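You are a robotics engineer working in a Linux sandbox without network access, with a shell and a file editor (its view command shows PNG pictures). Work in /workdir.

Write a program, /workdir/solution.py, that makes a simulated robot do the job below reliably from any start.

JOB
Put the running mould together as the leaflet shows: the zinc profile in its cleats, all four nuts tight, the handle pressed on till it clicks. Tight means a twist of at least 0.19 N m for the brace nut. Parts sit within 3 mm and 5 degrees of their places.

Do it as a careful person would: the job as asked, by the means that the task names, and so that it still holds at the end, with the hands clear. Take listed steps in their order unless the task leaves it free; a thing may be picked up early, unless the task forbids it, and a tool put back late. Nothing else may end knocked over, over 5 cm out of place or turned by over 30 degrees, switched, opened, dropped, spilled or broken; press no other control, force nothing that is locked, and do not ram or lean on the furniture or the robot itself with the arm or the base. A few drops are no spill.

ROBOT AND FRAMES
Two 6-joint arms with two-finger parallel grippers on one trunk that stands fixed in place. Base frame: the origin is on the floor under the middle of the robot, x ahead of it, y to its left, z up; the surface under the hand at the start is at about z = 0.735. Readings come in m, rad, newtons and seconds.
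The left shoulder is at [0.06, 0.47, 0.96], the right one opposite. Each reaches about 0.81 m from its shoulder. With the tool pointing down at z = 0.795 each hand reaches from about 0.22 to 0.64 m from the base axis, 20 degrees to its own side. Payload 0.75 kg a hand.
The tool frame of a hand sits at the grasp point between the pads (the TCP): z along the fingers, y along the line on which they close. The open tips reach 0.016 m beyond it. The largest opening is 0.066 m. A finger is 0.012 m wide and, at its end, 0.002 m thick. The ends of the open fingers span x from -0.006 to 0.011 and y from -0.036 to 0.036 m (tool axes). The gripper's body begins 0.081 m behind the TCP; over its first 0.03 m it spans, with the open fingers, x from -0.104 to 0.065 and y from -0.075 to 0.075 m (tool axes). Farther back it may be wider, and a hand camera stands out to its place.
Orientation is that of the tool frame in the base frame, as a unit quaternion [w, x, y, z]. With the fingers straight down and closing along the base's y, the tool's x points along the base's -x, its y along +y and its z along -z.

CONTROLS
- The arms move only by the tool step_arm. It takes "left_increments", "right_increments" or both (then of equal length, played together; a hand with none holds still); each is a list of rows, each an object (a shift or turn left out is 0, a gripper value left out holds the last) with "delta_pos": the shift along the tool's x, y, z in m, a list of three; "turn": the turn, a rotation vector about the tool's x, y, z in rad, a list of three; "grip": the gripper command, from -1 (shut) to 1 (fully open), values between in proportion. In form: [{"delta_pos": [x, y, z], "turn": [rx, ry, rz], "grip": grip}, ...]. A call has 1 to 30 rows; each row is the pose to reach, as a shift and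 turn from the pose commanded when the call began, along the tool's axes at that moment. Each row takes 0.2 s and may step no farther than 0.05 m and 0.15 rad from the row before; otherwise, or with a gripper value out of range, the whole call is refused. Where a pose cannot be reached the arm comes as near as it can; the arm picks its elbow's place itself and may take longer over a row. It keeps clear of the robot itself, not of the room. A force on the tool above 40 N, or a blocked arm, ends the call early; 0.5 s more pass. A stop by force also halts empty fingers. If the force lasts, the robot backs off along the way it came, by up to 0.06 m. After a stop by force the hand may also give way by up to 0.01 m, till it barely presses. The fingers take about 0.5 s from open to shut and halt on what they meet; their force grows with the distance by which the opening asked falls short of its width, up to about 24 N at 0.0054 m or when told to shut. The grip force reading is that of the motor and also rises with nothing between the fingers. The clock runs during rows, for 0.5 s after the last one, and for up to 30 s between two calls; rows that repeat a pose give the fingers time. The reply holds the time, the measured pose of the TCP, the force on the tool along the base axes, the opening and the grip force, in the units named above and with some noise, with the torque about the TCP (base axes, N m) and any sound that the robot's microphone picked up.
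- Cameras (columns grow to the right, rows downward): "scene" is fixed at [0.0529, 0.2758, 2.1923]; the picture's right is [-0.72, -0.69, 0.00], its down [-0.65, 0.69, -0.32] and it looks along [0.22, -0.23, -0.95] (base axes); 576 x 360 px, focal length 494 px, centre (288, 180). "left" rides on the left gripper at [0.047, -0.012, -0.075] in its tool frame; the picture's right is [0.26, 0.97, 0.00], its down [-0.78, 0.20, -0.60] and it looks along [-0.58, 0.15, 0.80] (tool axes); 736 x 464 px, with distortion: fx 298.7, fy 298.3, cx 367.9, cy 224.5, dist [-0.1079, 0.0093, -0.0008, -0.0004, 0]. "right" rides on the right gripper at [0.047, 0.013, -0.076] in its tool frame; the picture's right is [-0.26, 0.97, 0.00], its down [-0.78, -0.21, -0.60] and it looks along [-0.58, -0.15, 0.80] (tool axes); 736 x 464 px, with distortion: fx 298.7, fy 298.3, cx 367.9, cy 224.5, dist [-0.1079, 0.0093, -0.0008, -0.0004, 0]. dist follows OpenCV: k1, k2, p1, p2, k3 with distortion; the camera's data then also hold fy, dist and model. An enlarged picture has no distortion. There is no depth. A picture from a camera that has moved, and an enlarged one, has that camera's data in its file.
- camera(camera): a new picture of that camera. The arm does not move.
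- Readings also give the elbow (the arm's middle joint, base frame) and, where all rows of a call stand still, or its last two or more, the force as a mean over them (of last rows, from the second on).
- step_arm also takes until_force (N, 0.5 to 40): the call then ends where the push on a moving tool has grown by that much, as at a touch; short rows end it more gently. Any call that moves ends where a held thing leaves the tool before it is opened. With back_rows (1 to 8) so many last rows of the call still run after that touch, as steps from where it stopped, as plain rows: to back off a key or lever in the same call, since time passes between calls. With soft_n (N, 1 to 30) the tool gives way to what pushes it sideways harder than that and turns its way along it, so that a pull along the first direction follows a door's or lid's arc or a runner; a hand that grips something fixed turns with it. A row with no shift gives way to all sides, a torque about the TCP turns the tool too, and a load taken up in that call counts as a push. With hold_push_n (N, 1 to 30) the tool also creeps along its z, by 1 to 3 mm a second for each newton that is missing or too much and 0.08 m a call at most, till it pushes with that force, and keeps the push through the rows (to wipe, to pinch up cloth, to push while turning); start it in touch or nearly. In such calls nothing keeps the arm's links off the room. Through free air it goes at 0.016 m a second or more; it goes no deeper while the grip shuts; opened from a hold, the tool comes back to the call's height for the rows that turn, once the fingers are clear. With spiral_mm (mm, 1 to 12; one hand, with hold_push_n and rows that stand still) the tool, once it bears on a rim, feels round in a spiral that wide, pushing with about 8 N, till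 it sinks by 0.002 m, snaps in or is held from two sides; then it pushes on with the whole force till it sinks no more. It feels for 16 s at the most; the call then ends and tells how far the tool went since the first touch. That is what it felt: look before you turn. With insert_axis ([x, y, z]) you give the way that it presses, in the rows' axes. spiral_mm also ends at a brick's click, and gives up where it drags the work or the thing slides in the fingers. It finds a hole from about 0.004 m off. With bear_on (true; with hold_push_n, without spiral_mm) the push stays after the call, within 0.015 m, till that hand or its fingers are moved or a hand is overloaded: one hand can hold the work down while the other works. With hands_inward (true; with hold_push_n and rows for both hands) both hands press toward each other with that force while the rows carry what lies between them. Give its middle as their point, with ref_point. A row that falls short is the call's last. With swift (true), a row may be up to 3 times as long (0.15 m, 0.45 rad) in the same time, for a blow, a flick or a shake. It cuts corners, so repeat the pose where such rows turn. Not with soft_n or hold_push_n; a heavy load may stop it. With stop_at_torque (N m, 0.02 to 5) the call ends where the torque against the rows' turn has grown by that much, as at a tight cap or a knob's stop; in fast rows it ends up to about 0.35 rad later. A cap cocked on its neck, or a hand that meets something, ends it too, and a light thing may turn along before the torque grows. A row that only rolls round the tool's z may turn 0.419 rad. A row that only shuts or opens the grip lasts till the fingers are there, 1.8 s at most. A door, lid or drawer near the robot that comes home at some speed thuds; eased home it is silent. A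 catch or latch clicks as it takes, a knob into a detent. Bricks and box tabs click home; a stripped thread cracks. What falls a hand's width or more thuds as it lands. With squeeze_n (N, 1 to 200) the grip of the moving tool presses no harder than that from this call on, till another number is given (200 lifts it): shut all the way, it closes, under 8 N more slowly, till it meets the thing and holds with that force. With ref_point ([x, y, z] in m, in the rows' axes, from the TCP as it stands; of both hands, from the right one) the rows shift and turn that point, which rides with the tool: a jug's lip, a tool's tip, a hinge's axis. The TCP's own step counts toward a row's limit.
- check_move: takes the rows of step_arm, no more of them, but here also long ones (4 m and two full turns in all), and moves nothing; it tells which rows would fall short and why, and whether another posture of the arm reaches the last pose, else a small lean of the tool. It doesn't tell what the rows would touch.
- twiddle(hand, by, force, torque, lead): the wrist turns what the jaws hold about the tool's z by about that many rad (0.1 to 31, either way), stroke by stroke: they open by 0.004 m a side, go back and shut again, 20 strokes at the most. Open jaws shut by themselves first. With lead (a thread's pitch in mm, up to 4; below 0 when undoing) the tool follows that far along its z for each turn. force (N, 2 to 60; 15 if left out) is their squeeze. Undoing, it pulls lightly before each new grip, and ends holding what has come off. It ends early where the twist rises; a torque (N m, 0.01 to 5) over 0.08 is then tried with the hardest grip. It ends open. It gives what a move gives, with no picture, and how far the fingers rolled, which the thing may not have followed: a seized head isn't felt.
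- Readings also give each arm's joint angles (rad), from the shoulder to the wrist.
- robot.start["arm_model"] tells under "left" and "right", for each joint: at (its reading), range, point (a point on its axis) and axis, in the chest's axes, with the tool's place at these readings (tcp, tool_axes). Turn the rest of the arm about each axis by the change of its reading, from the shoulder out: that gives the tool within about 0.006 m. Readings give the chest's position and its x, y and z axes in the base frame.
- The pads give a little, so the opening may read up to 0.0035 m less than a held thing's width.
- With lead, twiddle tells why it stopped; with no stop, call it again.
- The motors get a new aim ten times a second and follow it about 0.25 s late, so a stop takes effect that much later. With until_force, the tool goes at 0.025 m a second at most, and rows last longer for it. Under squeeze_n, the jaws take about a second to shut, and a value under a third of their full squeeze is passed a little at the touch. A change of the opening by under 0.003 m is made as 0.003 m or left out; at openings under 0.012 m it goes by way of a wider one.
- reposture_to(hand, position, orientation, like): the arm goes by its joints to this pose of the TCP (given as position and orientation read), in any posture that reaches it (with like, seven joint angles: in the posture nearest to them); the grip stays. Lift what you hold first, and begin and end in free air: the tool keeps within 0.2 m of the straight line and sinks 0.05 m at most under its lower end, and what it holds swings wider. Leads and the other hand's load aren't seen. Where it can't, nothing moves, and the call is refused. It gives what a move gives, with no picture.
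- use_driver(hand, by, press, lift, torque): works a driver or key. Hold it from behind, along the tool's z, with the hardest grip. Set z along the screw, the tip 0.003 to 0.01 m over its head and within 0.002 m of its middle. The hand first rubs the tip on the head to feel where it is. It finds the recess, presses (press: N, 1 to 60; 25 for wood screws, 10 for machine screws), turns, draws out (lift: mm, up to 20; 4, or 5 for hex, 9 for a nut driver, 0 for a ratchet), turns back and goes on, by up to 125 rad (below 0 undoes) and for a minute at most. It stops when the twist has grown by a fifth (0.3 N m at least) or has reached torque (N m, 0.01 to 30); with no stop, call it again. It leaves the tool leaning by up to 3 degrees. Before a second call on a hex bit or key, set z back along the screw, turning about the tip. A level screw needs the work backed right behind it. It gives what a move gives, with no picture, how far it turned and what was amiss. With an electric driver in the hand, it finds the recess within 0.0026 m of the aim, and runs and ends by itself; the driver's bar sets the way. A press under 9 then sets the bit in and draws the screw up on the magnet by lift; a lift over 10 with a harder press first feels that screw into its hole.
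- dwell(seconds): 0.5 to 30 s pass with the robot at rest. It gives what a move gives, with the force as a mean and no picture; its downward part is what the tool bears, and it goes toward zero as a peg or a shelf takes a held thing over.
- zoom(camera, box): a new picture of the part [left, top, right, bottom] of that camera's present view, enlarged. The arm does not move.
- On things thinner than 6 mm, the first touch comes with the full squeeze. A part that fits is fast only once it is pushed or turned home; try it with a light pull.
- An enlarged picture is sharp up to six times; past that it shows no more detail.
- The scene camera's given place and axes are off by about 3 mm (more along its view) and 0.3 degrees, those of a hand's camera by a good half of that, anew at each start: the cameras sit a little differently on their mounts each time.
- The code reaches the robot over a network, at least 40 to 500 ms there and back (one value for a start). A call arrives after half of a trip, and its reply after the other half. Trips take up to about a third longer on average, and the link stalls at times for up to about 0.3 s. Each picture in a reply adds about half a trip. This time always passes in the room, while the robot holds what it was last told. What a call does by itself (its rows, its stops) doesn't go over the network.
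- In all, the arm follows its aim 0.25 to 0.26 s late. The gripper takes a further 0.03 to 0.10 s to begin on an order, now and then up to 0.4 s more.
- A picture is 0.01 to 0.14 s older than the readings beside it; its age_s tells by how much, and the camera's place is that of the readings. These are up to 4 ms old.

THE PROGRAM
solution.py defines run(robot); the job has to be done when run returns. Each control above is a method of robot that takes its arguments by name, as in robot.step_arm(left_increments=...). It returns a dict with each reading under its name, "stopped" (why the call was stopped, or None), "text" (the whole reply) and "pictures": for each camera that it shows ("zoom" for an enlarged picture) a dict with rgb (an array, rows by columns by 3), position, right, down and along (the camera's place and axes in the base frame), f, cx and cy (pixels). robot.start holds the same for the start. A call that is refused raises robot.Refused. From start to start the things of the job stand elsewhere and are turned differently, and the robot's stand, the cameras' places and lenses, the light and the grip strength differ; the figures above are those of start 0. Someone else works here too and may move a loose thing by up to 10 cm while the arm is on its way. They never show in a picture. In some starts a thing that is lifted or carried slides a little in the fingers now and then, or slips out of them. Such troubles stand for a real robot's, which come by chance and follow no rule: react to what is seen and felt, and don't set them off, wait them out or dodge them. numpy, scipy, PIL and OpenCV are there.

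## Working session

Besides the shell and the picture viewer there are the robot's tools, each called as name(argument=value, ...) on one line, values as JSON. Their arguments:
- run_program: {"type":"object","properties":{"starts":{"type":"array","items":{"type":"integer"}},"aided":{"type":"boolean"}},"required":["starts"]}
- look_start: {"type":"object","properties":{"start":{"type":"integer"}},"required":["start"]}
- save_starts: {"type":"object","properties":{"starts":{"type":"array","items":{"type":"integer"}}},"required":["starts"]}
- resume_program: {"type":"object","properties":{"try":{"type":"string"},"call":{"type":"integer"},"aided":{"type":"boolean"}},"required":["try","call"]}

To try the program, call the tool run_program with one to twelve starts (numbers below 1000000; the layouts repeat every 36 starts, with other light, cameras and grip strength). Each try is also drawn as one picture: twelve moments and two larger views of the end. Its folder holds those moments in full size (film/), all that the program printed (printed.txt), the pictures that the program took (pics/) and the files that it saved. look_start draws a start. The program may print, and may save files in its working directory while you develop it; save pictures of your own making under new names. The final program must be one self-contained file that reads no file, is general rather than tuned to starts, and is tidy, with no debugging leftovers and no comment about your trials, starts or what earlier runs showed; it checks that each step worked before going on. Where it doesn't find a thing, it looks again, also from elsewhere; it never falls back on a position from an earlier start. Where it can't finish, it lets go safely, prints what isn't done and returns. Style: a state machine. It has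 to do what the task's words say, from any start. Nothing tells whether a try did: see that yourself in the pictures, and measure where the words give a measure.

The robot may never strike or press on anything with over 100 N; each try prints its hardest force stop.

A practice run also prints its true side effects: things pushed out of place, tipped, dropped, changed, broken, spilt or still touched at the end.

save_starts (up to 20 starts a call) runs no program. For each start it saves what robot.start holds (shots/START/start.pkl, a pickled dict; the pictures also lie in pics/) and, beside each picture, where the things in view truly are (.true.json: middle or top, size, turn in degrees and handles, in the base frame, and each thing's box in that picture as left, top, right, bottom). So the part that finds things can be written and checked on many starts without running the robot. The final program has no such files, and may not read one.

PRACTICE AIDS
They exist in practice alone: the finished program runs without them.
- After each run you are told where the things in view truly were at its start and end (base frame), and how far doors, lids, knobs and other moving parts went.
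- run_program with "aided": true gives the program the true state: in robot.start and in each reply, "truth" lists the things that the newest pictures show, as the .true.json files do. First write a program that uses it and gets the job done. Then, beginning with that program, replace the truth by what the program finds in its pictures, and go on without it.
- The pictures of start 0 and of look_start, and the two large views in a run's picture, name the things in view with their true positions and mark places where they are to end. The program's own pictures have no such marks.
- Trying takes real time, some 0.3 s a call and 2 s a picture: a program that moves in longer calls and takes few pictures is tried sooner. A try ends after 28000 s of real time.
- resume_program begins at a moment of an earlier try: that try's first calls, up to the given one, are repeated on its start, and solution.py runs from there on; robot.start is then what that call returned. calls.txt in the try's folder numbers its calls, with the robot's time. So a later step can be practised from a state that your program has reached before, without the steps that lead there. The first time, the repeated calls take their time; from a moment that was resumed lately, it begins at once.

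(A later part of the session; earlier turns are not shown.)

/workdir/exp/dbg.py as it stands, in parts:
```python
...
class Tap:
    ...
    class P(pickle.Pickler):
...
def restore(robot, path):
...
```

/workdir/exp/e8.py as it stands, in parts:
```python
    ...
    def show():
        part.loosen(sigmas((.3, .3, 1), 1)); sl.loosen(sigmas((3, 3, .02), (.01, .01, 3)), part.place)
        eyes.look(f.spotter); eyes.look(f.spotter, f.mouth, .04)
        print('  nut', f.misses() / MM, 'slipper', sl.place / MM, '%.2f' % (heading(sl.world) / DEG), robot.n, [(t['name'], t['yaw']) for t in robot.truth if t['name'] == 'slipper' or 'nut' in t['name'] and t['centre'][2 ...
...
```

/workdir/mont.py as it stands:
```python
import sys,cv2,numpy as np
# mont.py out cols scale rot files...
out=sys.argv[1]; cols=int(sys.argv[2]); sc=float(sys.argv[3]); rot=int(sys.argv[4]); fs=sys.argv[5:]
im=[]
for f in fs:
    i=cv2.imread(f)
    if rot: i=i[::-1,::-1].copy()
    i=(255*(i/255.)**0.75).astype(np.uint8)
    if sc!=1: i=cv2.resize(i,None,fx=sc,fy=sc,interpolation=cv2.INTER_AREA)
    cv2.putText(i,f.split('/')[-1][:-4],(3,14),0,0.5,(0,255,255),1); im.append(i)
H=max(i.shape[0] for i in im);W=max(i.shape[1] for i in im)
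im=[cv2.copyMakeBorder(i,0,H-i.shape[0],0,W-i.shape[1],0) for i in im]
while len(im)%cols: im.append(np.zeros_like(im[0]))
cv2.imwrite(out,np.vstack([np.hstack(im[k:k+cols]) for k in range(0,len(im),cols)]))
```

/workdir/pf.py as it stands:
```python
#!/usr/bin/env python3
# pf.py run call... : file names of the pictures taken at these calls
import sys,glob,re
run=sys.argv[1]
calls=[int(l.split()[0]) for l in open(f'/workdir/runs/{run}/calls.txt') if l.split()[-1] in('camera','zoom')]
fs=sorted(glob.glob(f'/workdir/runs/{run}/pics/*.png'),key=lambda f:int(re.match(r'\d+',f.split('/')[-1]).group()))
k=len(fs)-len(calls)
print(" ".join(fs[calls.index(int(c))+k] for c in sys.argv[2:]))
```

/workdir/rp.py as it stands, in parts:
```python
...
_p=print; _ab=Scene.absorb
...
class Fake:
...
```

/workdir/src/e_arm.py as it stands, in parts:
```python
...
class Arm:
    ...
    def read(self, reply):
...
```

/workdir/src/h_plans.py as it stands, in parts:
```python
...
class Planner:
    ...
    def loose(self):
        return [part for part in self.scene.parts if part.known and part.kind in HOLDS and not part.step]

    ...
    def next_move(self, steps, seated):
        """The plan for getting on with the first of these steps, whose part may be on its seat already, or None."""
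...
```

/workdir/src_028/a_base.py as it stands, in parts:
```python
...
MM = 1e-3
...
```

```bash
cd /workdir && grep -n "Setback\|^== tighten\|Done" runs/030_start54/log.txt | head -24; grep -n "Setback\|^== tighten\|Done\|upright" runs/030_start41/log.txt | head -40
```

```text
68:Setback in pick: the fingers did not get hold of the nut
159:Done: the stock in the slipper's groove
227:Done: the zinc profile in its cleats
296:Done: a pillar on the far stud
355:Done: a pillar on the near stud
399:Done: the long brace on its studs
458:Done: the short brace on its studs
493:== tighten call 631 t 878 cpu 193
528:Done: a tight nut on the far stud
573:== tighten call 835 t 1153 cpu 215
608:Done: a tight nut on the near stud
673:== tighten call 1032 t 1431 cpu 245
682:Setback in tighten: the fingers did not get hold of the nut
691:== tighten call 1057 t 1469 cpu 251
700:Setback in tighten: the fingers did not get hold of the nut
709:== tighten call 1082 t 1510 cpu 257
718:Setback in tighten: the fingers did not get hold of the nut
740:== tighten call 1131 t 1594 cpu 265
749:Setback in tighten: the fingers did not get hold of the nut
758:== tighten call 1160 t 1635 cpu 269
767:Setback in tighten: the fingers did not get hold of the nut
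776:== tighten call 1189 t 1676 cpu 273
786:Setback in tighten: the fingers did not get hold of the nut
836:== tighten call 1293 t 1814 cpu 289
135:Done: the stock in the slipper's groove
309:Done: the zinc profile in its cleats
452:Done: a pillar on the far stud
499:Done: a pillar on the near stud
540:Done: the long brace on its studs
575:Done: the short brace on its studs
625:== tighten call 812 t 1108 cpu 223
626:   upright left hold w26 slant 30 cost 6.2
660:Done: a tight nut on the far stud
740:== tighten call 1059 t 1441 cpu 253
741:   upright left hold w26 slant 37 cost 6.3
777:Done: a tight nut on the near stud
807:== tighten call 1230 t 1689 cpu 266
808:   upright left None
866:Done: a tight nut on the middle stud
901:== tighten call 1412 t 1950 cpu 291
902:   upright left None
1004:Done: a tight nut on the end stud
1062:   upright left None
1072:Done: the handle pressed on its peg
```

```bash
cd /workdir && sed -n 608,700p runs/030_start54/log.txt | grep -v "^      pic" | cut -c1-200 | sed 's/  */ /g'; sed -n 673,682p runs/030_start54/log.txt
```

```text
Done: a tight nut on the near stud
== choose call 957 t 1338 cpu 223
 PLAN fit nut by right cost 1.2 from [ 654.6 -356.5 737.4] tilt 40 to [374.7 -0.6 845.4] slants 18 23 w 38.8
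== pick call 957 t 1338 cpu 223
 closed pick 968 37.2 26.2
 PLAN fit nut by right cost 0.7 from [ 655.5 -356.3 780.1] tilt 44 to [374.8 -0.6 845.4] slants 18 26 w 26.2
== fit call 970 t 1364 cpu 225
 approach 976 [ 2.5 -1.3 35.5] turn [-0.5 6.2 -0.1] q3 1.26 f [ 0.1 1.2 -3.7]
 line_up 979 [-0.1 -0.5 17.7] turn [-0.8 0.1 0. ] q3 1.35 f [1.5 0.4 2.7]
 line_up 987 [-0. -0.2 21.3] turn [ 0.6 23.2 -1.4] q3 1.36 f [ 2. 5.8 -4.7]
 enter 990 [-7.2 13.8 27.7] turn [0.2 8.9 2.9] q3 1.46 f [ 4. 12.2 -3.1]
 enter 993 [-0.9 2.9 31.5] turn [-0.2 2.6 0.3] q3 1.50 f [1.5 0.8 2.2]
 enter 996 [-0.8 0.7 30.3] turn [-0.2 1.2 0.4] q3 1.51 f [1.2 2.2 2.5]
 enter 999 [10.8 -0.7 26.5] turn [ 4.1 -7.5 0.4] q3 1.51 f [ 0.4 -2.5 1.7]
 enter 1002 [-1.2 -0.7 21.6] turn [ 1.1 -3.2 0.9] q3 1.48 f [ -3.4 -11. 0.6]
 enter 1005 [-1.2 -0.9 18.2] turn [ 0.5 -1. 0.2] q3 1.45 f [ -2.7 -10.6 0.6]
 enter 1008 [-0.2 -1. 16.3] turn [ 0.2 -0.5 0.5] q3 1.45 f [ -3.6 -11. 1.2]
 enter 1011 [ 0.5 -0.5 15.3] turn [-0.2 -0. 0.1] q3 1.43 f [ -3.3 -10.5 -0.5]
 enter 1014 [ 0.5 -0.6 12.7] turn [-0.3 -0. 0.1] q3 1.43 f [-3.2 -6.6 1.4]
 enter 1017 [ 1.1 -0.8 8.9] turn [-0.4 0. -0.2] q3 1.42 f [ -3.3 -11.2 0.6]
 enter 1020 [1. 1. 8.1] turn [ 0.1 0.1 -0.5] q3 1.42 f [ 1.1 -0.5 2.2]
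 lower 1023 [0.3 1.3 4.7] turn [-0.1 0.2 -0.1] q3 1.43 f [0.9 3. 2. ]
== check call 1025 t 1421 cpu 241
 rest False [-0. -0. 8.3] turn [ 0. 0. -0.]
 rest True [-0. -0. 6.3] turn [0. 0. 0.]
== choose call 1032 t 1431 cpu 245
== tighten call 1032 t 1431 cpu 245
 upright right hold w18 slant 53 cost 2.0
 closed start 1042 17.5 39.1
 nut 1044 [ 0.1 -0.2 6.1] slipper [373. 101. 745.1] -0.0
 at 1050 stroke:2208 < <genexpr>:2393 < tighten:2393
Setback in tighten: the fingers did not get hold of the nut
== recover call 1050 t 1461 cpu 249
== choose call 1054 t 1469 cpu 249
== check call 1054 t 1469 cpu 249
 rest True [-0. -0. 6.3] turn [0. 0. 0.]
== choose call 1057 t 1469 cpu 251
== tighten call 1057 t 1469 cpu 251
 upright right hold w18 slant 53 cost 2.0
 closed start 1069 17.5 39.5
 nut 1071 [-0. -0.1 6.1] slipper [373. 100.4 745.1] 0.0
 at 1075 stroke:2208 < <genexpr>:2393 < tighten:2393
Setback in tighten: the fingers did not get hold of the nut
== tighten call 1032 t 1431 cpu 245
   upright right hold w18 slant 53 cost 2.0
      pic 1037 l f298 boar:0.92 slip:0.87 stoc:0.94 long:0.83 shor:0.94 zinc:1.00 pill:0.99 pill:0.99 nut:0.82 nut:0.65 nut:0.19 leaf:0.91
      pic 1039 l f298 boar:0.97 slip:0.95 stoc:0.94 long:0.81 shor:0.87 zinc:1.00 pill:0.88 pill:0.99 nut:0.77 nut:0.81 leaf:0.94
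   closed start 1042 17.5 39.1
      pic 1043 l f994 slip:0.79 stoc:0.89 shor:1.00 nut:0.65
      pic 1044 r f298 boar:0.87 slip:0.84 stoc:0.91 long:0.78 shor:0.96 zinc:0.77 pill:1.00 nut:0.23 hand:0.71
   nut 1044 [ 0.1 -0.2  6.1] slipper [373.  101.  745.1] -0.0
   at 1050 stroke:2208 < <genexpr>:2393 < tighten:2393
Setback in tighten: the fingers did not get hold of the nut
```

```bash
cd /workdir && sed -n 777,1004p runs/030_start41/log.txt | grep -v "^      pic\|line_up\|enter" | cut -c1-220 | sed 's/  */ /g'
```

```text
Done: a tight nut on the near stud
== choose call 1190 t 1639 cpu 259
 PLAN fit nut by right cost 3.5 from [ 412.9 -320.1 745. ] tilt 1 to [466.6 109.8 845.4] slants 36 37 w 38.6
== pick call 1190 t 1639 cpu 260
 closed pick 1203 37.1 25.7
 PLAN fit nut by right cost 2.1 from [ 416.9 -321.3 795.7] tilt 1 to [466.6 109.8 845.4] slants 37 37 w 25.7
== fit call 1205 t 1660 cpu 261
 approach 1211 [-1. -0.4 32. ] turn [ 1. -0.1 -0.1] q3 0.60 f [-7.3 -6.8 -1.4]
== check call 1227 t 1689 cpu 264
 rest True [ 0. -0. 6.3] turn [-0. -0. 0.]
== choose call 1230 t 1689 cpu 266
== tighten call 1230 t 1689 cpu 266
 upright left None
 nut 1236 [-0.1 -0.1 6.2] slipper [466.9 210.1 744.7] -0.9
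 nut 1249 [0.2 0.1 5.5] slipper [466.8 210.6 744.7] -1.4
 nut 1263 [0.4 0.1 4.6] slipper [466.4 210.6 744.8] -2.5
 nut 1277 [0.1 0.2 3.8] slipper [466.8 211.4 744.8] -2.6
 [1285] NEWPLACE brace nut [364. 219. 847.] -17.0 0
 nut 1286 [-0. 0.1 3. ] slipper [466. 212.7 744.8] -3.6
 [1296] NEWPLACE pillar [364. 222. 798.] -41.0 0
 nut 1297 [0.2 0.1 2.2] slipper [465.6 214.3 744.8] -4.6
 nut 1307 [0.2 0.1 1.4] slipper [466. 214.8 744.8] -4.6
 snug False turned 36.3 firm 0.00 w 24.2 8 7 4 9
 nut 1323 [0.2 0.1 0.5] slipper [466.8 214.9 744.9] -4.6
 [1329] UNSETTLED stroke left 1.9 f [-7.7 7.7 -0.5] lag [ -3.5 -15.5 1. 2.5 -0.7 -4.5]
 [1344] NEWPLACE brace nut [365. 227. 847.] -20.0 0
 nut 1345 [ 0.1 -0.1 0.3] slipper [466.2 215.4 744.8] -6.5
 nut 1348 [ 0. -0.1 0.3] slipper [467.4 215.7 744.8] -7.8
 [1350] NEWPLACE pillar [367. 230. 799.] -44.0 0
 [1350] NEWPLACE brace nut [565. 201. 847.] 80.0 0
 nut 1351 [ 0. -0.2 0.3] slipper [467.8 215.6 744.8] -8.4
 nut 1354 [ 0. -0.2 0.3] slipper [468. 215.8 744.8] -8.8
 nut 1357 [-0.2 0. 0.4] slipper [468.1 215.7 744.8] -8.9
 nut 1361 [-0.1 0.1 0.3] slipper [468.4 215.8 744.8] -8.9
 nut 1364 [-0.1 0. 0.3] slipper [468.7 216.1 744.7] -9.0
 snug True turned 39.4 firm 0.56 w 24.2 8 7 4 9 2 6 6 7 7 2 5 2 10 7 12 20 26 19 22 20 6 17 38 45
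 nut 1368 [-0.3 0.1 0.3] slipper [468.7 216.2 744.7] -9.1
== tick call 1368 t 1896 cpu 282
Done: a tight nut on the middle stud
== choose call 1368 t 1896 cpu 282
 PLAN fit nut by right cost 3.1 from [ 676.9 -151.6 744.5] tilt 1 to [443.6 60. 845.2] slants 37 38 w 39.0
== pick call 1368 t 1896 cpu 282
 closed pick 1380 37.1 24.2
 PLAN fit nut by right cost 1.1 from [ 675.5 -154.4 782. ] tilt 1 to [443.7 60. 845.2] slants 37 37 w 24.2
== fit call 1382 t 1916 cpu 283
 approach 1388 [-0.1 1.4 37.1] turn [0.6 0.3 0.5] q3 1.15 f [ 6.5 7.7 -3.6]
== check call 1409 t 1950 cpu 289
 rest True [-0. -0. 6.3] turn [0. 0. 0.]
== choose call 1412 t 1950 cpu 291
== tighten call 1412 t 1950 cpu 291
 upright left None
 nut 1418 [-0.1 0.1 6.3] slipper [469.2 217.1 744.7] -9.0
 nut 1432 [0. 0. 5.5] slipper [468.9 216.2 744.7] -8.9
 nut 1441 [0. 0. 4.6] slipper [469.2 216.8 744.6] -9.0
 nut 1450 [0. 0. 3.8] slipper [469. 216.7 744.6] -9.4
 nut 1464 [0. 0.1 3. ] slipper [468.9 216.1 744.6] -9.6
 [1472] NEWPLACE pillar [565. 198. 799.] -75.0 0
 [1472] NEWPLACE short brace [508. 157. 834.] 35.0 0
 nut 1473 [0.1 0. 2.2] slipper [468.7 216. 744.6] -10.4
 [1483] NEWPLACE brace nut [369. 235. 847.] -23.0 0
 nut 1484 [-0. 0. 1.4] slipper [469.6 217.7 744.6] -10.0
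 snug False turned 36.3 firm 0.00 w 24.2 1 3 4 2 2
 nut 1500 [0. 0. 0.5] slipper [470. 219.1 744.6] -10.0
 nut 1516 [-0.2 -0.5 0.4] slipper [471.6 221.4 744.7] -9.8
 nut 1519 [-0.3 -0.3 0.4] slipper [472.1 220. 744.7] -10.0
 [1521] NEWPLACE pillar [371. 237. 800.] -46.0 1
 nut 1522 [ 0. -0.4 0.3] slipper [472.2 219.8 744.6] -10.6
 nut 1525 [ 0.1 -1. 0.4] slipper [472.3 219.3 744.6] -11.0
 nut 1528 [ 0.3 -0.4 0.3] slipper [471.9 218.8 744.7] -11.3
 [1531] NEWPLACE pillar [575. 193. 799.] -79.0 1
 [1531] NEWPLACE pillar [380. 240. 800.] -49.0 1
 [1531] NEWPLACE brace nut [380. 242. 848.] -27.0 1
 [1531] NEWPLACE brace nut [574. 194. 848.] 75.0 1
 [1531] NEWPLACE slipper [477. 217. 798.] -104.0 1
 nut 1532 [-0. -0. 0.3] slipper [479.6 216.9 744.8] -13.8
 [1534] NEWPLACE pillar [583. 184. 799.] -82.0 1
 [1534] NEWPLACE pillar [392. 244. 800.] -53.0 1
 [1534] NEWPLACE short brace [521. 151. 836.] 28.0 1
 [1534] NEWPLACE brace nut [392. 245. 848.] -31.0 1
 [1534] NEWPLACE brace nut [583. 185. 848.] 71.0 1
 [1534] NEWPLACE slipper [487. 214. 798.] -107.0 1
 nut 1535 [0. 0.1 0.3] slipper [489.5 213.8 744.8] -17.7
 [1537] NEWPLACE pillar [592. 174. 800.] -86.0 1
 [1537] NEWPLACE pillar [405. 247. 799.] -57.0 1
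 [1537] NEWPLACE short brace [528. 146. 836.] 24.0 1
 [1537] NEWPLACE brace nut [405. 248. 848.] -35.0 1
 [1537] NEWPLACE brace nut [591. 175. 848.] 68.0 1
 [1537] NEWPLACE slipper [498. 210. 798.] -111.0 1
 nut 1538 [-0.2 0.3 0.4] slipper [500.2 210.5 744.9] -21.3
 [1540] NEWPLACE pillar [599. 163. 800.] -90.0 1
 [1540] NEWPLACE pillar [418. 248. 799.] -61.0 1
 [1540] NEWPLACE short brace [533. 139. 836.] 20.0 1
 [1540] NEWPLACE brace nut [418. 250. 848.] -39.0 1
 [1540] NEWPLACE brace nut [599. 164. 848.] 64.0 1
 [1540] NEWPLACE slipper [508. 206. 798.] -115.0 1
 nut 1541 [-0.1 0.3 0.3] slipper [510.3 205.8 744.9] -25.4
 [1543] NEWPLACE pillar [606. 152. 800.] -94.0 1
 [1543] NEWPLACE pillar [431. 250. 799.] -65.0 1
 [1543] NEWPLACE brace nut [431. 251. 848.] -43.0 1
 [1543] NEWPLACE brace nut [605. 153. 848.] 60.0 1
 [1543] NEWPLACE slipper [518. 201. 798.] -119.0 1
 nut 1544 [-0.1 0.4 0.3] slipper [519.9 200.5 744.9] -29.3
 [1546] NEWPLACE pillar [612. 140. 800.] -98.0 1
 [1546] NEWPLACE pillar [444. 250. 799.] -69.0 1
 [1546] NEWPLACE short brace [543. 126. 836.] 12.0 1
 [1546] NEWPLACE brace nut [444. 251. 848.] -47.0 1
 [1546] NEWPLACE brace nut [611. 141. 848.] 56.0 1
 [1546] NEWPLACE slipper [527. 195. 798.] -123.0 1
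 nut 1547 [-0. 0.3 0.2] slipper [529.7 194.5 745. ] -33.5
 snug True turned 39.4 firm 0.88 w 24.2 1 3 4 2 2 2 8 4 2 5 8 6 10 10 19 25 29 20 18 13 14 26 21 20 20 26 26
 nut 1551 [0.1 0.7 0.1] slipper [528.6 192.7 744.9] -33.6
== tick call 1551 t 2157 cpu 310
Done: a tight nut on the end stud
```

```bash
cd /workdir && ls runs/030_start54/o09[6-9]* runs/030_start54/o10[0-5]* | tr '\n' ' ' | sed 's/runs\/030_start54\///g'; d=runs/030_start54; python mont.py m.png 3 0.7 0 $d/o0965.jpg $d/o0970.jpg $d/o0978.jpg $d/o0986.jpg $d/o0989.jpg $d/o1019.jpg $d/o1022.jpg $d/o1043.jpg $d/o1044.jpg
```

```text
o0962.jpg o0964.jpg o0970.jpg o0974.jpg o0975.jpg o0976.jpg o0978.jpg o0979.jpg o0986.jpg o0987.jpg o0989.jpg o0990.jpg o0992.jpg o0993.jpg o0995.jpg o0996.jpg o0998.jpg o0999.jpg o1001.jpg o1002.jpg o1004.jpg o1005.jpg o1007.jpg o1008.jpg o1010.jpg o1011.jpg o1013.jpg o1014.jpg o1016.jpg o1017.jpg o1019.jpg o1020.jpg o1022.jpg o1023.jpg o1026.jpg o1027.jpg o1028.jpg o1031.jpg o1032.jpg o1037.jpg o1039.jpg o1043.jpg o1044.jpg o1055.jpg o1056.jpg o1057.jpg [ WARN:0@0.016] global loadsave.cpp:275 findDecoder imread_('runs/030_start54/o0965.jpg'): can't open/read file: check file path/integrity
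Traceback (most recent call last):
  File "/workdir/mont.py", line 8, in <module>
    i=(255*(i/255.)**0.75).astype(np.uint8)
            ~^~~~~
TypeError: unsupported operand type(s) for /: 'NoneType' and 'float'
```

View /workdir/m.png

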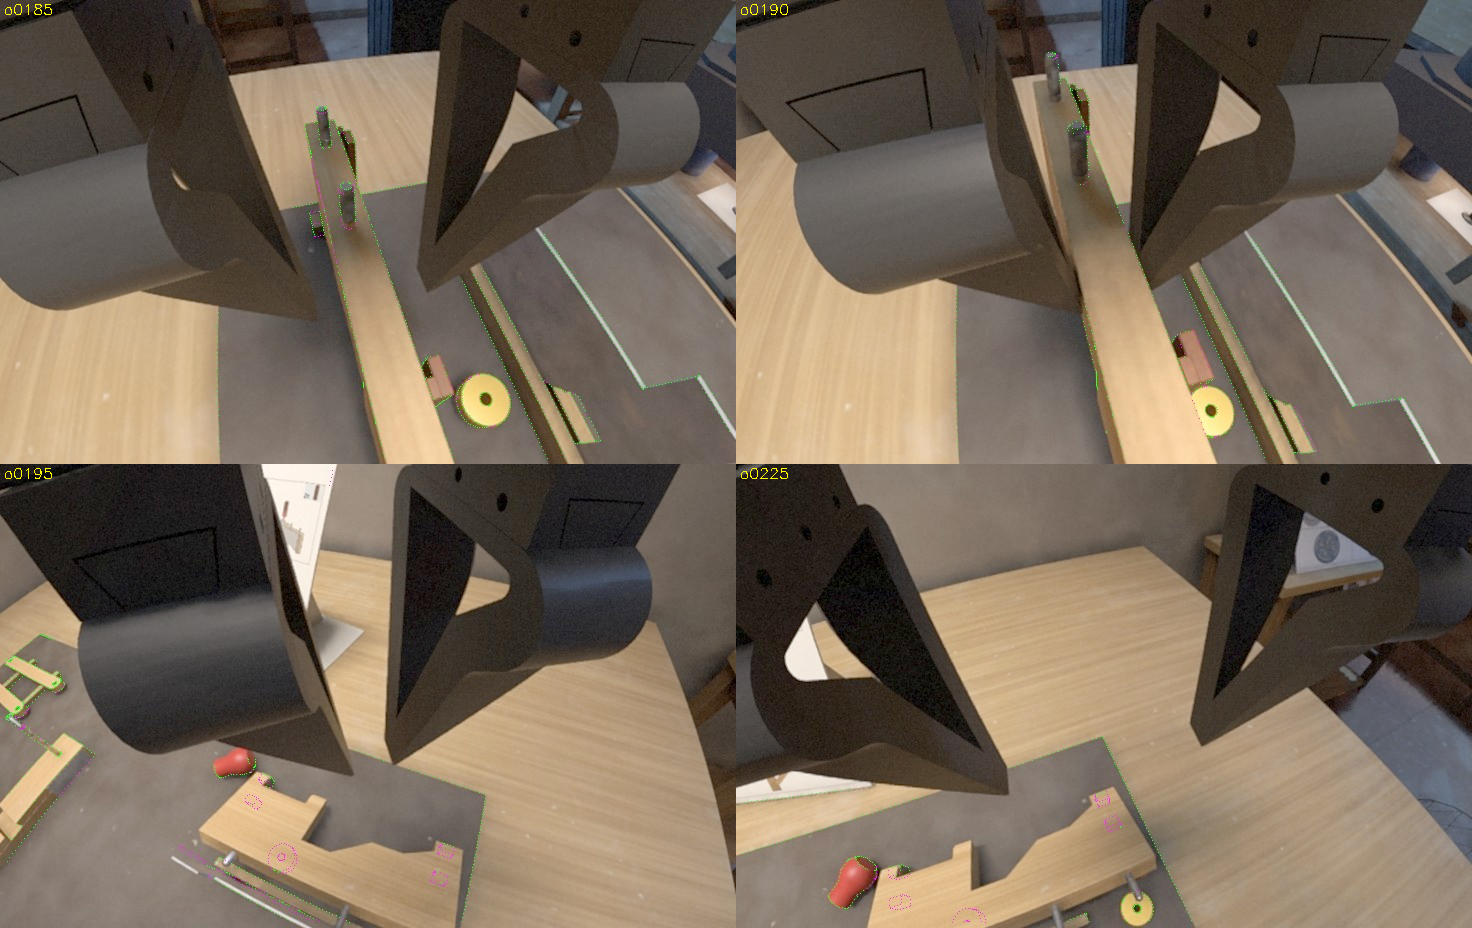

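```bash
cd /workdir && d=runs/030_start54; python mont.py m.png 3 0.62 0 $d/o0964.jpg $d/o0970.jpg $d/o0978.jpg $d/o0986.jpg $d/o0989.jpg $d/o0995.jpg $d/o1019.jpg $d/o1026.jpg $d/o1031.jpg $d/o1032.jpg $d/o1043.jpg $d/o1044.jpg; awk '/call 957/,/call 1032/' $d/log.txt | grep "pic" | cut -c1-150 | sed 's/  */ /g' | head -14
```

```text
== pick call 957 t 1338 cpu 223
 pic 962 r f298 boar:0.83 leaf:0.23 nut:0.50
 pic 964 r f298 boar:0.89 leaf:0.23 nut:0.54
 closed pick 968 37.2 26.2
 pic 970 r f298 boar:0.83 leaf:0.23 nut:0.48 nut:0.81
 pic 974 l f298 boar:0.93 slip:0.91 stoc:0.83 long:0.98 shor:0.97 zinc:0.80 pill:1.00 nut:0.89 leaf:0.99 nut:0.62 hand:0.76 nut:0.87
 pic 975 l f1595 boar:0.23 slip:0.99 stoc:0.96 long:0.98 shor:0.98 zinc:0.97 nut:0.50
 pic 976 r f298 boar:0.91 slip:0.92 long:0.92 stoc:0.82 zinc:0.93 shor:0.94 pill:1.00 nut:0.46 leaf:1.00 nut:0.23 hand:0.80
 pic 978 l f1599 slip:0.98 stoc:0.97 long:0.96 shor:0.94 zinc:0.98 nut:0.23
 pic 979 r f298 boar:0.84 slip:0.92 long:0.98 stoc:0.80 zinc:0.89 shor:0.86 pill:1.00 leaf:0.56 nut:0.45 hand:0.80
 pic 986 l f1604 slip:0.98 stoc:0.97 long:0.98 shor:0.95 zinc:0.96 nut:0.18
 pic 987 r f298 boar:0.80 slip:0.93 long:0.95 stoc:0.81 zinc:0.86 shor:0.92 pill:1.00 leaf:0.81 nut:0.23 hand:0.78
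 pic 989 l f1604 slip:0.99 stoc:0.99 long:0.97 shor:0.99 zinc:0.97 nut:0.23
 pic 990 r f298 boar:0.96 slip:0.93 long:0.99 stoc:0.74 zinc:0.90 shor:0.94 pill:0.87 nut:0.91 leaf:0.78 nut:0.45
```

View /workdir/m.png

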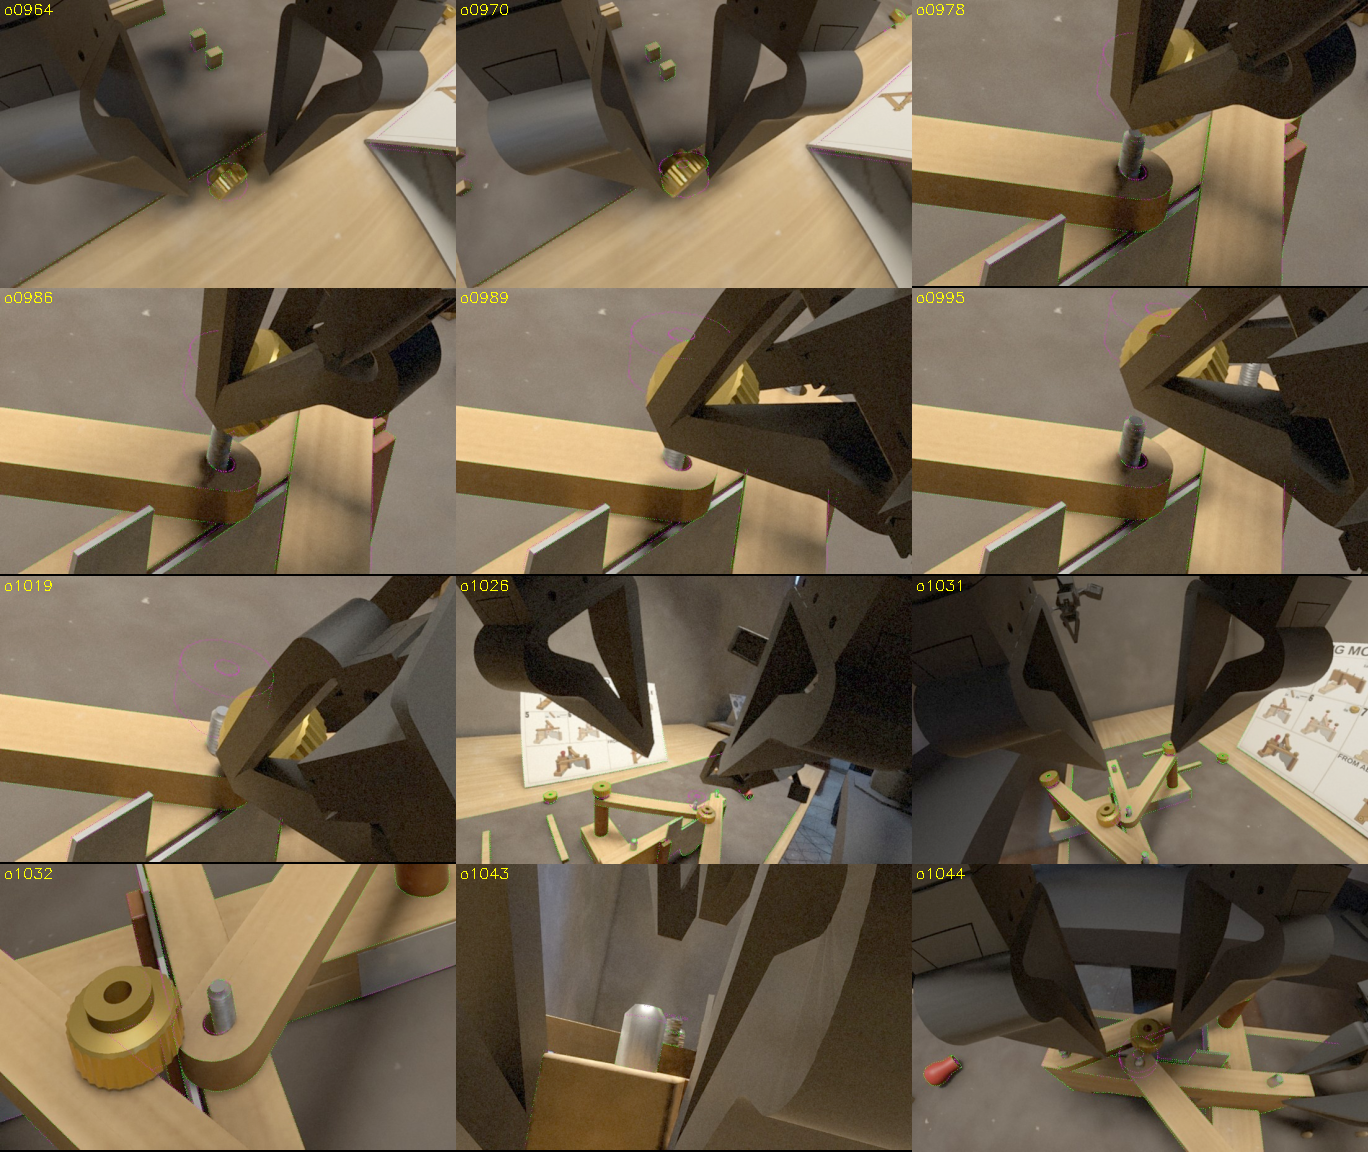

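```bash
cd /workdir && cat sim.py; cat /tmp/t4.py; grep "PLAN\|Setback\|There" runs/030_start41/log.txt | awk 'NR<60' | sed 's/  */ /g' | cut -c1-130 | awk '{k=$2 $3 $5} k!=p {print} {p=k}'
```

```text
# logic test with a kinematic stand-in for the robot; the belief is the truth.  sim.py [-v] starts...
import sys
ARGS=sys.argv[1:]; __name__='sim'
exec(open('/workdir/dry.py').read())
import traceback,signal
def _al(*a): raise Exception("TIMEOUT")
signal.signal(signal.SIGALRM,_al)
class Stand:
    class Refused(Exception): pass
    def __init__(s,start): s.start=start; s.n=0; s.t=0; s.hook=None
    def bind(s,job):
        s.job=job; s.arms={a.side:a for a in job.rig.arms}
        s.aim={k:a.aim.copy() for k,a in s.arms.items()}; s.q={k:a.q.copy() for k,a in s.arms.items()}; s.w={k:OPEN for k in s.arms}; s.text=''; s.worst=(1,'')
    def reply(s,**more):
        s.n+=1; o=dict(stopped=None,text=s.text,time=s.t,**more); s.text=''
        for k,a in s.arms.items():
            T=a.frames(s.q[k])[-1]
            o.update({k+'_position':T[:3,3],k+'_orientation':np.roll(Rotation.from_matrix(T[:3,:3]).as_quat(),1),k+'_width':s.w[k],k+'_grasp_force':0,
                k+'_wrist_force':np.zeros(3),k+'_moment':np.array([0,0,.35 if s.job.fitting and s.job.fitting.turned>37 else .04]),k+'_joint angles':np.insert(s.q[k],2,0)})
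        return o
    def move(s,k,aim):
        s.aim[k]=aim; s.q[k]=np.clip(s.q[k],aim+SAG-FRICTION,aim+SAG+FRICTION)
    def step_arm(s,left_increments=None,right_increments=None,**kw):
        k='left' if left_increments else 'right'; a=s.arms[k]; T0=a.frames(s.aim[k])[-1]; last=T0
        for r in left_increments or right_increments:
            T=T0@pose(rotation(r['turn']),r['delta_pos']); d=inv(last)@T; last=T; s.t+=.2
            roll=norm(turn_of(d)[:2])<1e-6 and norm(d[:3,3])<1e-6
            if norm(d[:3,3])>.05 or norm(turn_of(d))>(.419 if roll else .15): raise s.Refused('row too long')
            q=a.solve(T,s.aim[k] if abs(s.aim[k][4])>.3 else None)
            if abs(s.aim[k][4])<=.3: q=min((a.solve(T,np.full(6,v)) for v in(1,-1)),key=lambda q:np.abs(q-s.aim[k]).max())
            if np.isnan(q).any(): raise Exception('unreachable row')
            s.move(k,q)
            if 'grip' in r:
                w=(r['grip']+1)/2*OPEN
                if w<s.w[k] and not a.load:
                    T=a.tool_at(s.q[k]); bodies=[p.body for p in s.job.scene.parts if p.known]
                    hits=[cast(bodies,carry(T,np.array([.0025,sg*(s.w[k]/2+.002),.011])),-sg*T[None,:3,1])[0][0] for sg in(1,-1)]
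                    w=max(w,s.w[k]+.004-sum(hits)-.001) if np.isfinite(hits).all() else w
                s.w[k]=w
        if 'hold_push_n' in kw: s.text='heard: snap'
        if s.hook: s.hook(s,k)
        return s.reply()
    def reposture_to(s,hand,position,orientation,like):
        s.move(hand,np.delete(like,2)); return s.reply()
    def camera(s,camera):
        a=s.arms[camera]; T=a.reading@shift(a.lens_place)@a.view.mount; d=dict(s.start['pictures'][camera]); d.update(right=T[:3,0],down=T[:3,1],along=T[:3,2],position=T[:3,3])
        return s.reply(pictures={camera:d,'zoom':d})
    def zoom(s,camera,box): return s.camera(camera)
Scene.fit=lambda self,picture,part,least=0,along=None: 0.9
def job_for(n,seed=0):
    robot=Stand(pickle.load(open(f'/workdir/shots/{n}/start.pkl','rb'))); job=Job(robot)
    src=layout(n,seed)[0]
    for p,o in zip(job.scene.parts,src.parts):
        p.attach(None if p.kind=='board' else job.eyes.board,o.local,sigmas(.1,.1)); p.known=True
    for arm in job.rig.arms: arm.q=HOME.copy(); arm.aim=HOME-SAG; arm.remainder=pose(); arm.correct(np.zeros(9))
    robot.bind(job); return job,robot
def simulate(n,hook=None,seed=0):
    global print
    job,robot=job_for(n,seed); out=[]; robot.hook=hook; t0=time.time()
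    def note(*a):
        if not a[0].startswith(('Done','Not done')): out.append('\n   !'+a[0]+' '+(' < '.join(x.name for x in traceback.extract_tb(sys.exc_info()[2])[:0:-1]) if sys.exc_info()[2] else '')+'\n  ')
    print=note
    def tap(name):
        f=getattr(job,name)
        def g():
            p=job.plan
            if name=='pick': out.append(('%s:%s' if p.purpose=='fit' else '[%s:%s>%.0f,%.0f]').replace('%.0f,%.0f','%.0f,%.0f'%tuple(p.goal[:2,3]/MM))%(p.part.name[:3],p.arm.side[0]))
            if name=='slide': out.append('[SLIDE>%.0f,%.0f]'%tuple(p.goal[:2,3]/MM))
            return f()
        g.__name__=name; setattr(job,name,g)
    tap('pick'); tap('slide')
    st=job.planner.upright
    def up(*a,**k):
        r=st(*a,**k); out.append('/'+r[0].side[0]+('' if not k else 'H%.0f'%(r[2].width/MM) if r[2] else 'NOHOLD')); return r
    job.planner.upright=up
    signal.alarm(150)
    try: job.run()
    except Exception: out.append('CRASH '+repr(sys.exc_info()[1])+" < ".join(x.name+":%d"%x.lineno for x in traceback.extract_tb(sys.exc_info()[2])[:0:-1]))
    print=_p; print(n,'%.0fs'%(time.time()-t0),'calls',robot.n,' '.join(out).replace('\n   !The running mould is together. \n  ','OK'),flush=True)
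    return job
if ARGS and ARGS[0].isdigit():
    for n in ARGS: simulate(int(n)%100,seed=int(n)//100)
import sys; A=sys.argv[1:]; sys.argv=sys.argv[:1]
exec(open('/workdir/sim.py').read())
st=Planner.stations; mr=Planner.make_room; mm=Planner.move_mould; ad=Planner.advance
def w(name,f,show):
    def g(self,*a):
        r=f(self,*a); _p('  ',name,show(self,a,r)); return r
    setattr(Planner,name,g)
w('stations',st,lambda s,a,r:' '.join('%.0f,%.0f'%tuple(T[:2,3]/MM) for T in r))
sh=lambda s,a,r: r and (r.purpose,r.part.name,r.arm.side,r.goal[:3,3]/MM,round(r.cost,1))
for n,f in (('make_room',mr),('move_mould',mm),('advance',ad)): w(n,f,sh)
simulate(int(A[0]))
 PLAN ferry nut by right cost 4.1 from [ 518.2 -105.3 743.7] tilt 0 to [ 412. -319.9 744.4] slants 7 8 w 65.9
 PLAN ferry nut by left cost 4.2 from [370.4 224.6 743.3] tilt 57 to [393.6 380.1 745.7] slants 35 12 w 65.9
 PLAN ferry handle by right cost 8.3 from [ 476.9 -150.7 754.8] tilt 80 to [ 389.3 -158. 746. ] slants 35 36 w 38.2
 PLAN ferry slipper by left cost 1.1 from [547.3 179.8 744.5] tilt 0 to [468.7 59.9 744.4] slants 8 8 w 37.1
 PLAN fit stock by right cost 4.0 from [ 641.8 -140.7 744.3] tilt 0 to [468.7 59.7 744.4] slants 38 37 w 42.5
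 PLAN fit zinc by right cost 1.1 from [ 556.4 -185.5 744.3] tilt 1 to [459. -39.7 767.5] slants 15 15 w 30.4
 PLAN slide stock by left cost 0.3 from [468.3 59. 744.6] tilt 0 to [468.4 208.8 743.9] slants 0 0 w 62.8
 PLAN fit pillar by left cost 0.6 from [432.4 285.9 744.4] tilt 0 to [568.2 207. 767.9] slants 7 7 w 30.4
 PLAN fit long brace by left cost 1.3 from [647.3 410. 751.9] tilt 0 to [419.6 127.9 829.1] slants 0 0 w 33.5
 PLAN fit short brace by left cost 0.3 from [587.1 410. 752. ] tilt 0 to [519.6 156.7 829. ] slants 0 0 w 34.3
 PLAN fit nut by left cost 0.6 from [480.2 502.7 744.1] tilt 1 to [569.4 207.5 845.3] slants 7 7 w 34.3
 PLAN fit nut by right cost 3.5 from [ 412.9 -320.1 745. ] tilt 1 to [466.6 109.8 845.4] slants 36 37 w 38.6
 PLAN fit handle by left cost 3.0 from [ 387.6 -157.2 744.6] tilt 0 to [531.5 197.3 833.2] slants 38 38 w 37.1
```

```bash
cd /workdir && grep -v "^      pic" runs/030_start69/log.txt | sed 's/  */ /g' | cut -c1-150 | head -70; ls runs/030_start69/cp*
```

```text
== choose call 0 t 0 cpu 1
== survey call 0 t 0 cpu 1
 [10] NEWPLACE leaflet [860. -18. 868.] -100.0 0
 board [500.6 -90.1 748.8] tilt 0
 leaflet [841.2 -13.8 867.8] tilt 0
 slipper [495.8 -20.1 797.3] tilt 0
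 stock [ 586.8 -410.7 796.9] tilt 0
 zinc [ 506.9 -385.3 795. ] tilt 1
 long brace [595.6 210.1 757.2] tilt 0
 short brace [535.7 210.2 757.3] tilt 0
 pillar [419.7 306.2 775.2] tilt 0
 pillar [411.7 38.3 774.8] tilt 0
 nut [ 456.6 -154.3 752.2] tilt 0
 nut [ 540.8 -406.8 752.3] tilt 0
 nut [690. 188.9 746.3] tilt 52
 nut [341.1 185.9 752.3] tilt 0
 handle [ 486. -256.7 757.8] tilt 81
== choose call 82 t 175 cpu 42
 PLAN ferry nut by right cost 0.2 from [ 456.6 -154.3 744.2] tilt 0 to [ 340.9 -520.2 744.3] slants 0 0 w 65.9
== pick call 82 t 175 cpu 50
 at 89 check_lying:1867 < close_on:1891 < g:2604 < pick:1907 < pick:2339
Setback in pick: the nut is not where it was
== recover call 89 t 196 cpu 52
== choose call 91 t 202 cpu 52
== search call 91 t 202 cpu 52
 board [500.4 -90. 748.8] tilt 0
 leaflet [840.4 -13.9 868. ] tilt 0
 slipper [495.6 -20. 797.3] tilt 0
 stock [ 586.6 -410.6 796.8] tilt 0
 zinc [ 506.7 -385.2 794.9] tilt 1
 long brace [595.6 210.2 757.2] tilt 0
 short brace [535.6 210.2 757.3] tilt 0
 pillar [419.5 306.2 775.2] tilt 0
 pillar [411.4 38. 774.7] tilt 0
 nut [ 370.1 -107.6 752.3] tilt 0
 nut [ 540.6 -406.6 752.2] tilt 0
 nut [689.9 189. 746.3] tilt 53
 nut [340.8 185.7 752.4] tilt 0
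 handle [ 485.9 -256.6 757.5] tilt 81
== choose call 103 t 221 cpu 56
 PLAN ferry nut by right cost 0.2 from [ 370.1 -107.6 744.3] tilt 0 to [ 460.7 -520.1 744.3] slants 0 0 w 58.0
== pick call 103 t 221 cpu 60
 closed pick 112 65.9 25.9
 PLAN ferry nut by right cost 0.1 from [ 369.4 -107.8 789.6] tilt 3 to [ 460.7 -520.1 744.3] slants 0 3 w 25.9
== set_down call 114 t 241 cpu 61
== choose call 128 t 265 cpu 63
 PLAN ferry handle by right cost 3.2 from [ 505.8 -253.6 754.5] tilt 81 to [ 442. -462.9 746. ] slants 21 51 w 38.9
== pick call 128 t 265 cpu 68
 closed pick 136 65.9 29.5
 PLAN ferry handle by right cost 1.7 from [ 507.2 -253.6 803.9] tilt 81 to [ 442. -462.9 746. ] slants 21 51 w 29.5
== set_down call 138 t 288 cpu 70
== choose call 149 t 307 cpu 71
There is no way to get on with the stock in the slipper's groove
== give_up call 149 t 307 cpu 130
Not done: the stock in the slipper's groove
Not done: the zinc profile in its cleats
Not done: a pillar on the far stud
Not done: a pillar on the near stud
Not done: the long brace on its studs
Not done: the short brace on its studs
Not done: a tight nut on the far stud
Not done: a tight nut on the near stud
Not done: a tight nut on the middle stud
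Not done: a tight nut on the end stud
Not done: the handle pressed on its peg
END call 152 t 344 cpu 130 mem 252
runs/030_start69/cp0_choose.pkl
runs/030_start69/cp103_choose.pkl
runs/030_start69/cp114_set_down.pkl
runs/030_start69/cp128_choose.pkl
runs/030_start69/cp138_set_down.pkl
runs/030_start69/cp149_choose.pkl
runs/030_start69/cp82_choose.pkl
runs/030_start69/cp89_recover.pkl
runs/030_start69/cp91_choose.pkl
runs/030_start69/cp91_search.pkl
```

```bash
cd /workdir && cat > /tmp/tr.py <<'E'
import sys; A=sys.argv[1:]; sys.argv=sys.argv[:1]
exec(open('/workdir/rp.py').read())
def w(name,show):
    f=getattr(Planner,name)
    def g(self,*a):
        r=f(self,*a); _p('  ',name,show(self,a,r)); return r
    setattr(Planner,name,g)
w('stations',lambda s,a,r:' '.join('%.0f,%.0f'%tuple(T[:2,3]/MM) for T in r))
sh=lambda s,a,r: r and (r.purpose,r.part and r.part.name,r.arm and r.arm.side,r.goal is not None and r.goal[:3,3]/MM,round(r.cost,1))
for n in ('make_room','move_mould','advance'): w(n,sh)
job=restore(Fake(None),'/workdir/runs/%s.pkl'%A[0]); P=job.planner; sc=job.scene
_p([(p.name,(p.centre/MM).round()) for p in P.loose()], 'barred',[(s.name,p/MM) for s,p in P.barred])
if len(A)<2: P.next_move(job.steps,bool(job.fitting))
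else: exec(open(A[1]).read())
E
export OMP_NUM_THREADS=1; ls runs/030_start41/ | grep "cp1[12]\|cp1[34]" | tr '\n' ' '; python /tmp/tr.py 030_start41/cp1230_choose & python /tmp/tr.py 030_start69/cp149_choose > /tmp/o69; wait; cat /tmp/o69
```

```text
cp1190_choose.pkl cp1205_fit.pkl cp120_set_down.pkl cp1227_check.pkl cp1230_choose.pkl cp1230_tighten.pkl cp131_choose.pkl cp1368_choose.pkl cp1382_fit.pkl cp1409_check.pkl cp1412_choose.pkl cp1412_tighten.pkl cp145_set_down.pkl [('slipper', array([467., 210., 797.])), ('nut', array([ 677., -152.,  753.])), ('handle', array([ 388., -157.,  765.]))] barred []
   stations 467,210 467,210 467,210
[('slipper', array([496., -20., 797.])), ('stock', array([ 587., -410.,  797.])), ('zinc', array([ 507., -385.,  795.])), ('long brace', array([595., 210., 757.])), ('short brace', array([536., 210., 757.])), ('pillar', array([419., 306., 775.])), ('pillar', array([411.,  38., 775.])), ('nut', array([ 463., -520.,  753.])), ('nut', array([ 541., -408.,  752.])), ('nut', array([690., 189., 746.])), ('nut', array([341., 186., 752.])), ('handle', array([ 443., -464.,  765.]))] barred []
   stations 418,-200 418,-200 418,-200 418,-200 418,-200 418,-200 418,-200 417,-35 417,-35 417,-35 417,-35
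   make_room None
   move_mould None
   stations 417,-170 417,-170 417,-170 417,-170 417,-170 417,-170 417,-170 417,-35 417,-35 417,-35 417,-35
   make_room None
   move_mould None
   stations 417,-140 417,-140 417,-140 417,-140 417,-140 417,-140 417,-140 417,-35 417,-35 417,-35 417,-35
   make_room None
   move_mould None
   stations 417,-110 418,-200 418,-200 418,-200 418,-200 418,-200 418,-200 417,-35 417,-35 417,-35 417,-35
   make_room None
   move_mould None
   stations 417,-80 418,-200 418,-200 418,-200 418,-200 418,-200 418,-200 417,-35 417,-35 417,-35 417,-35
   make_room None
   move_mould None
```

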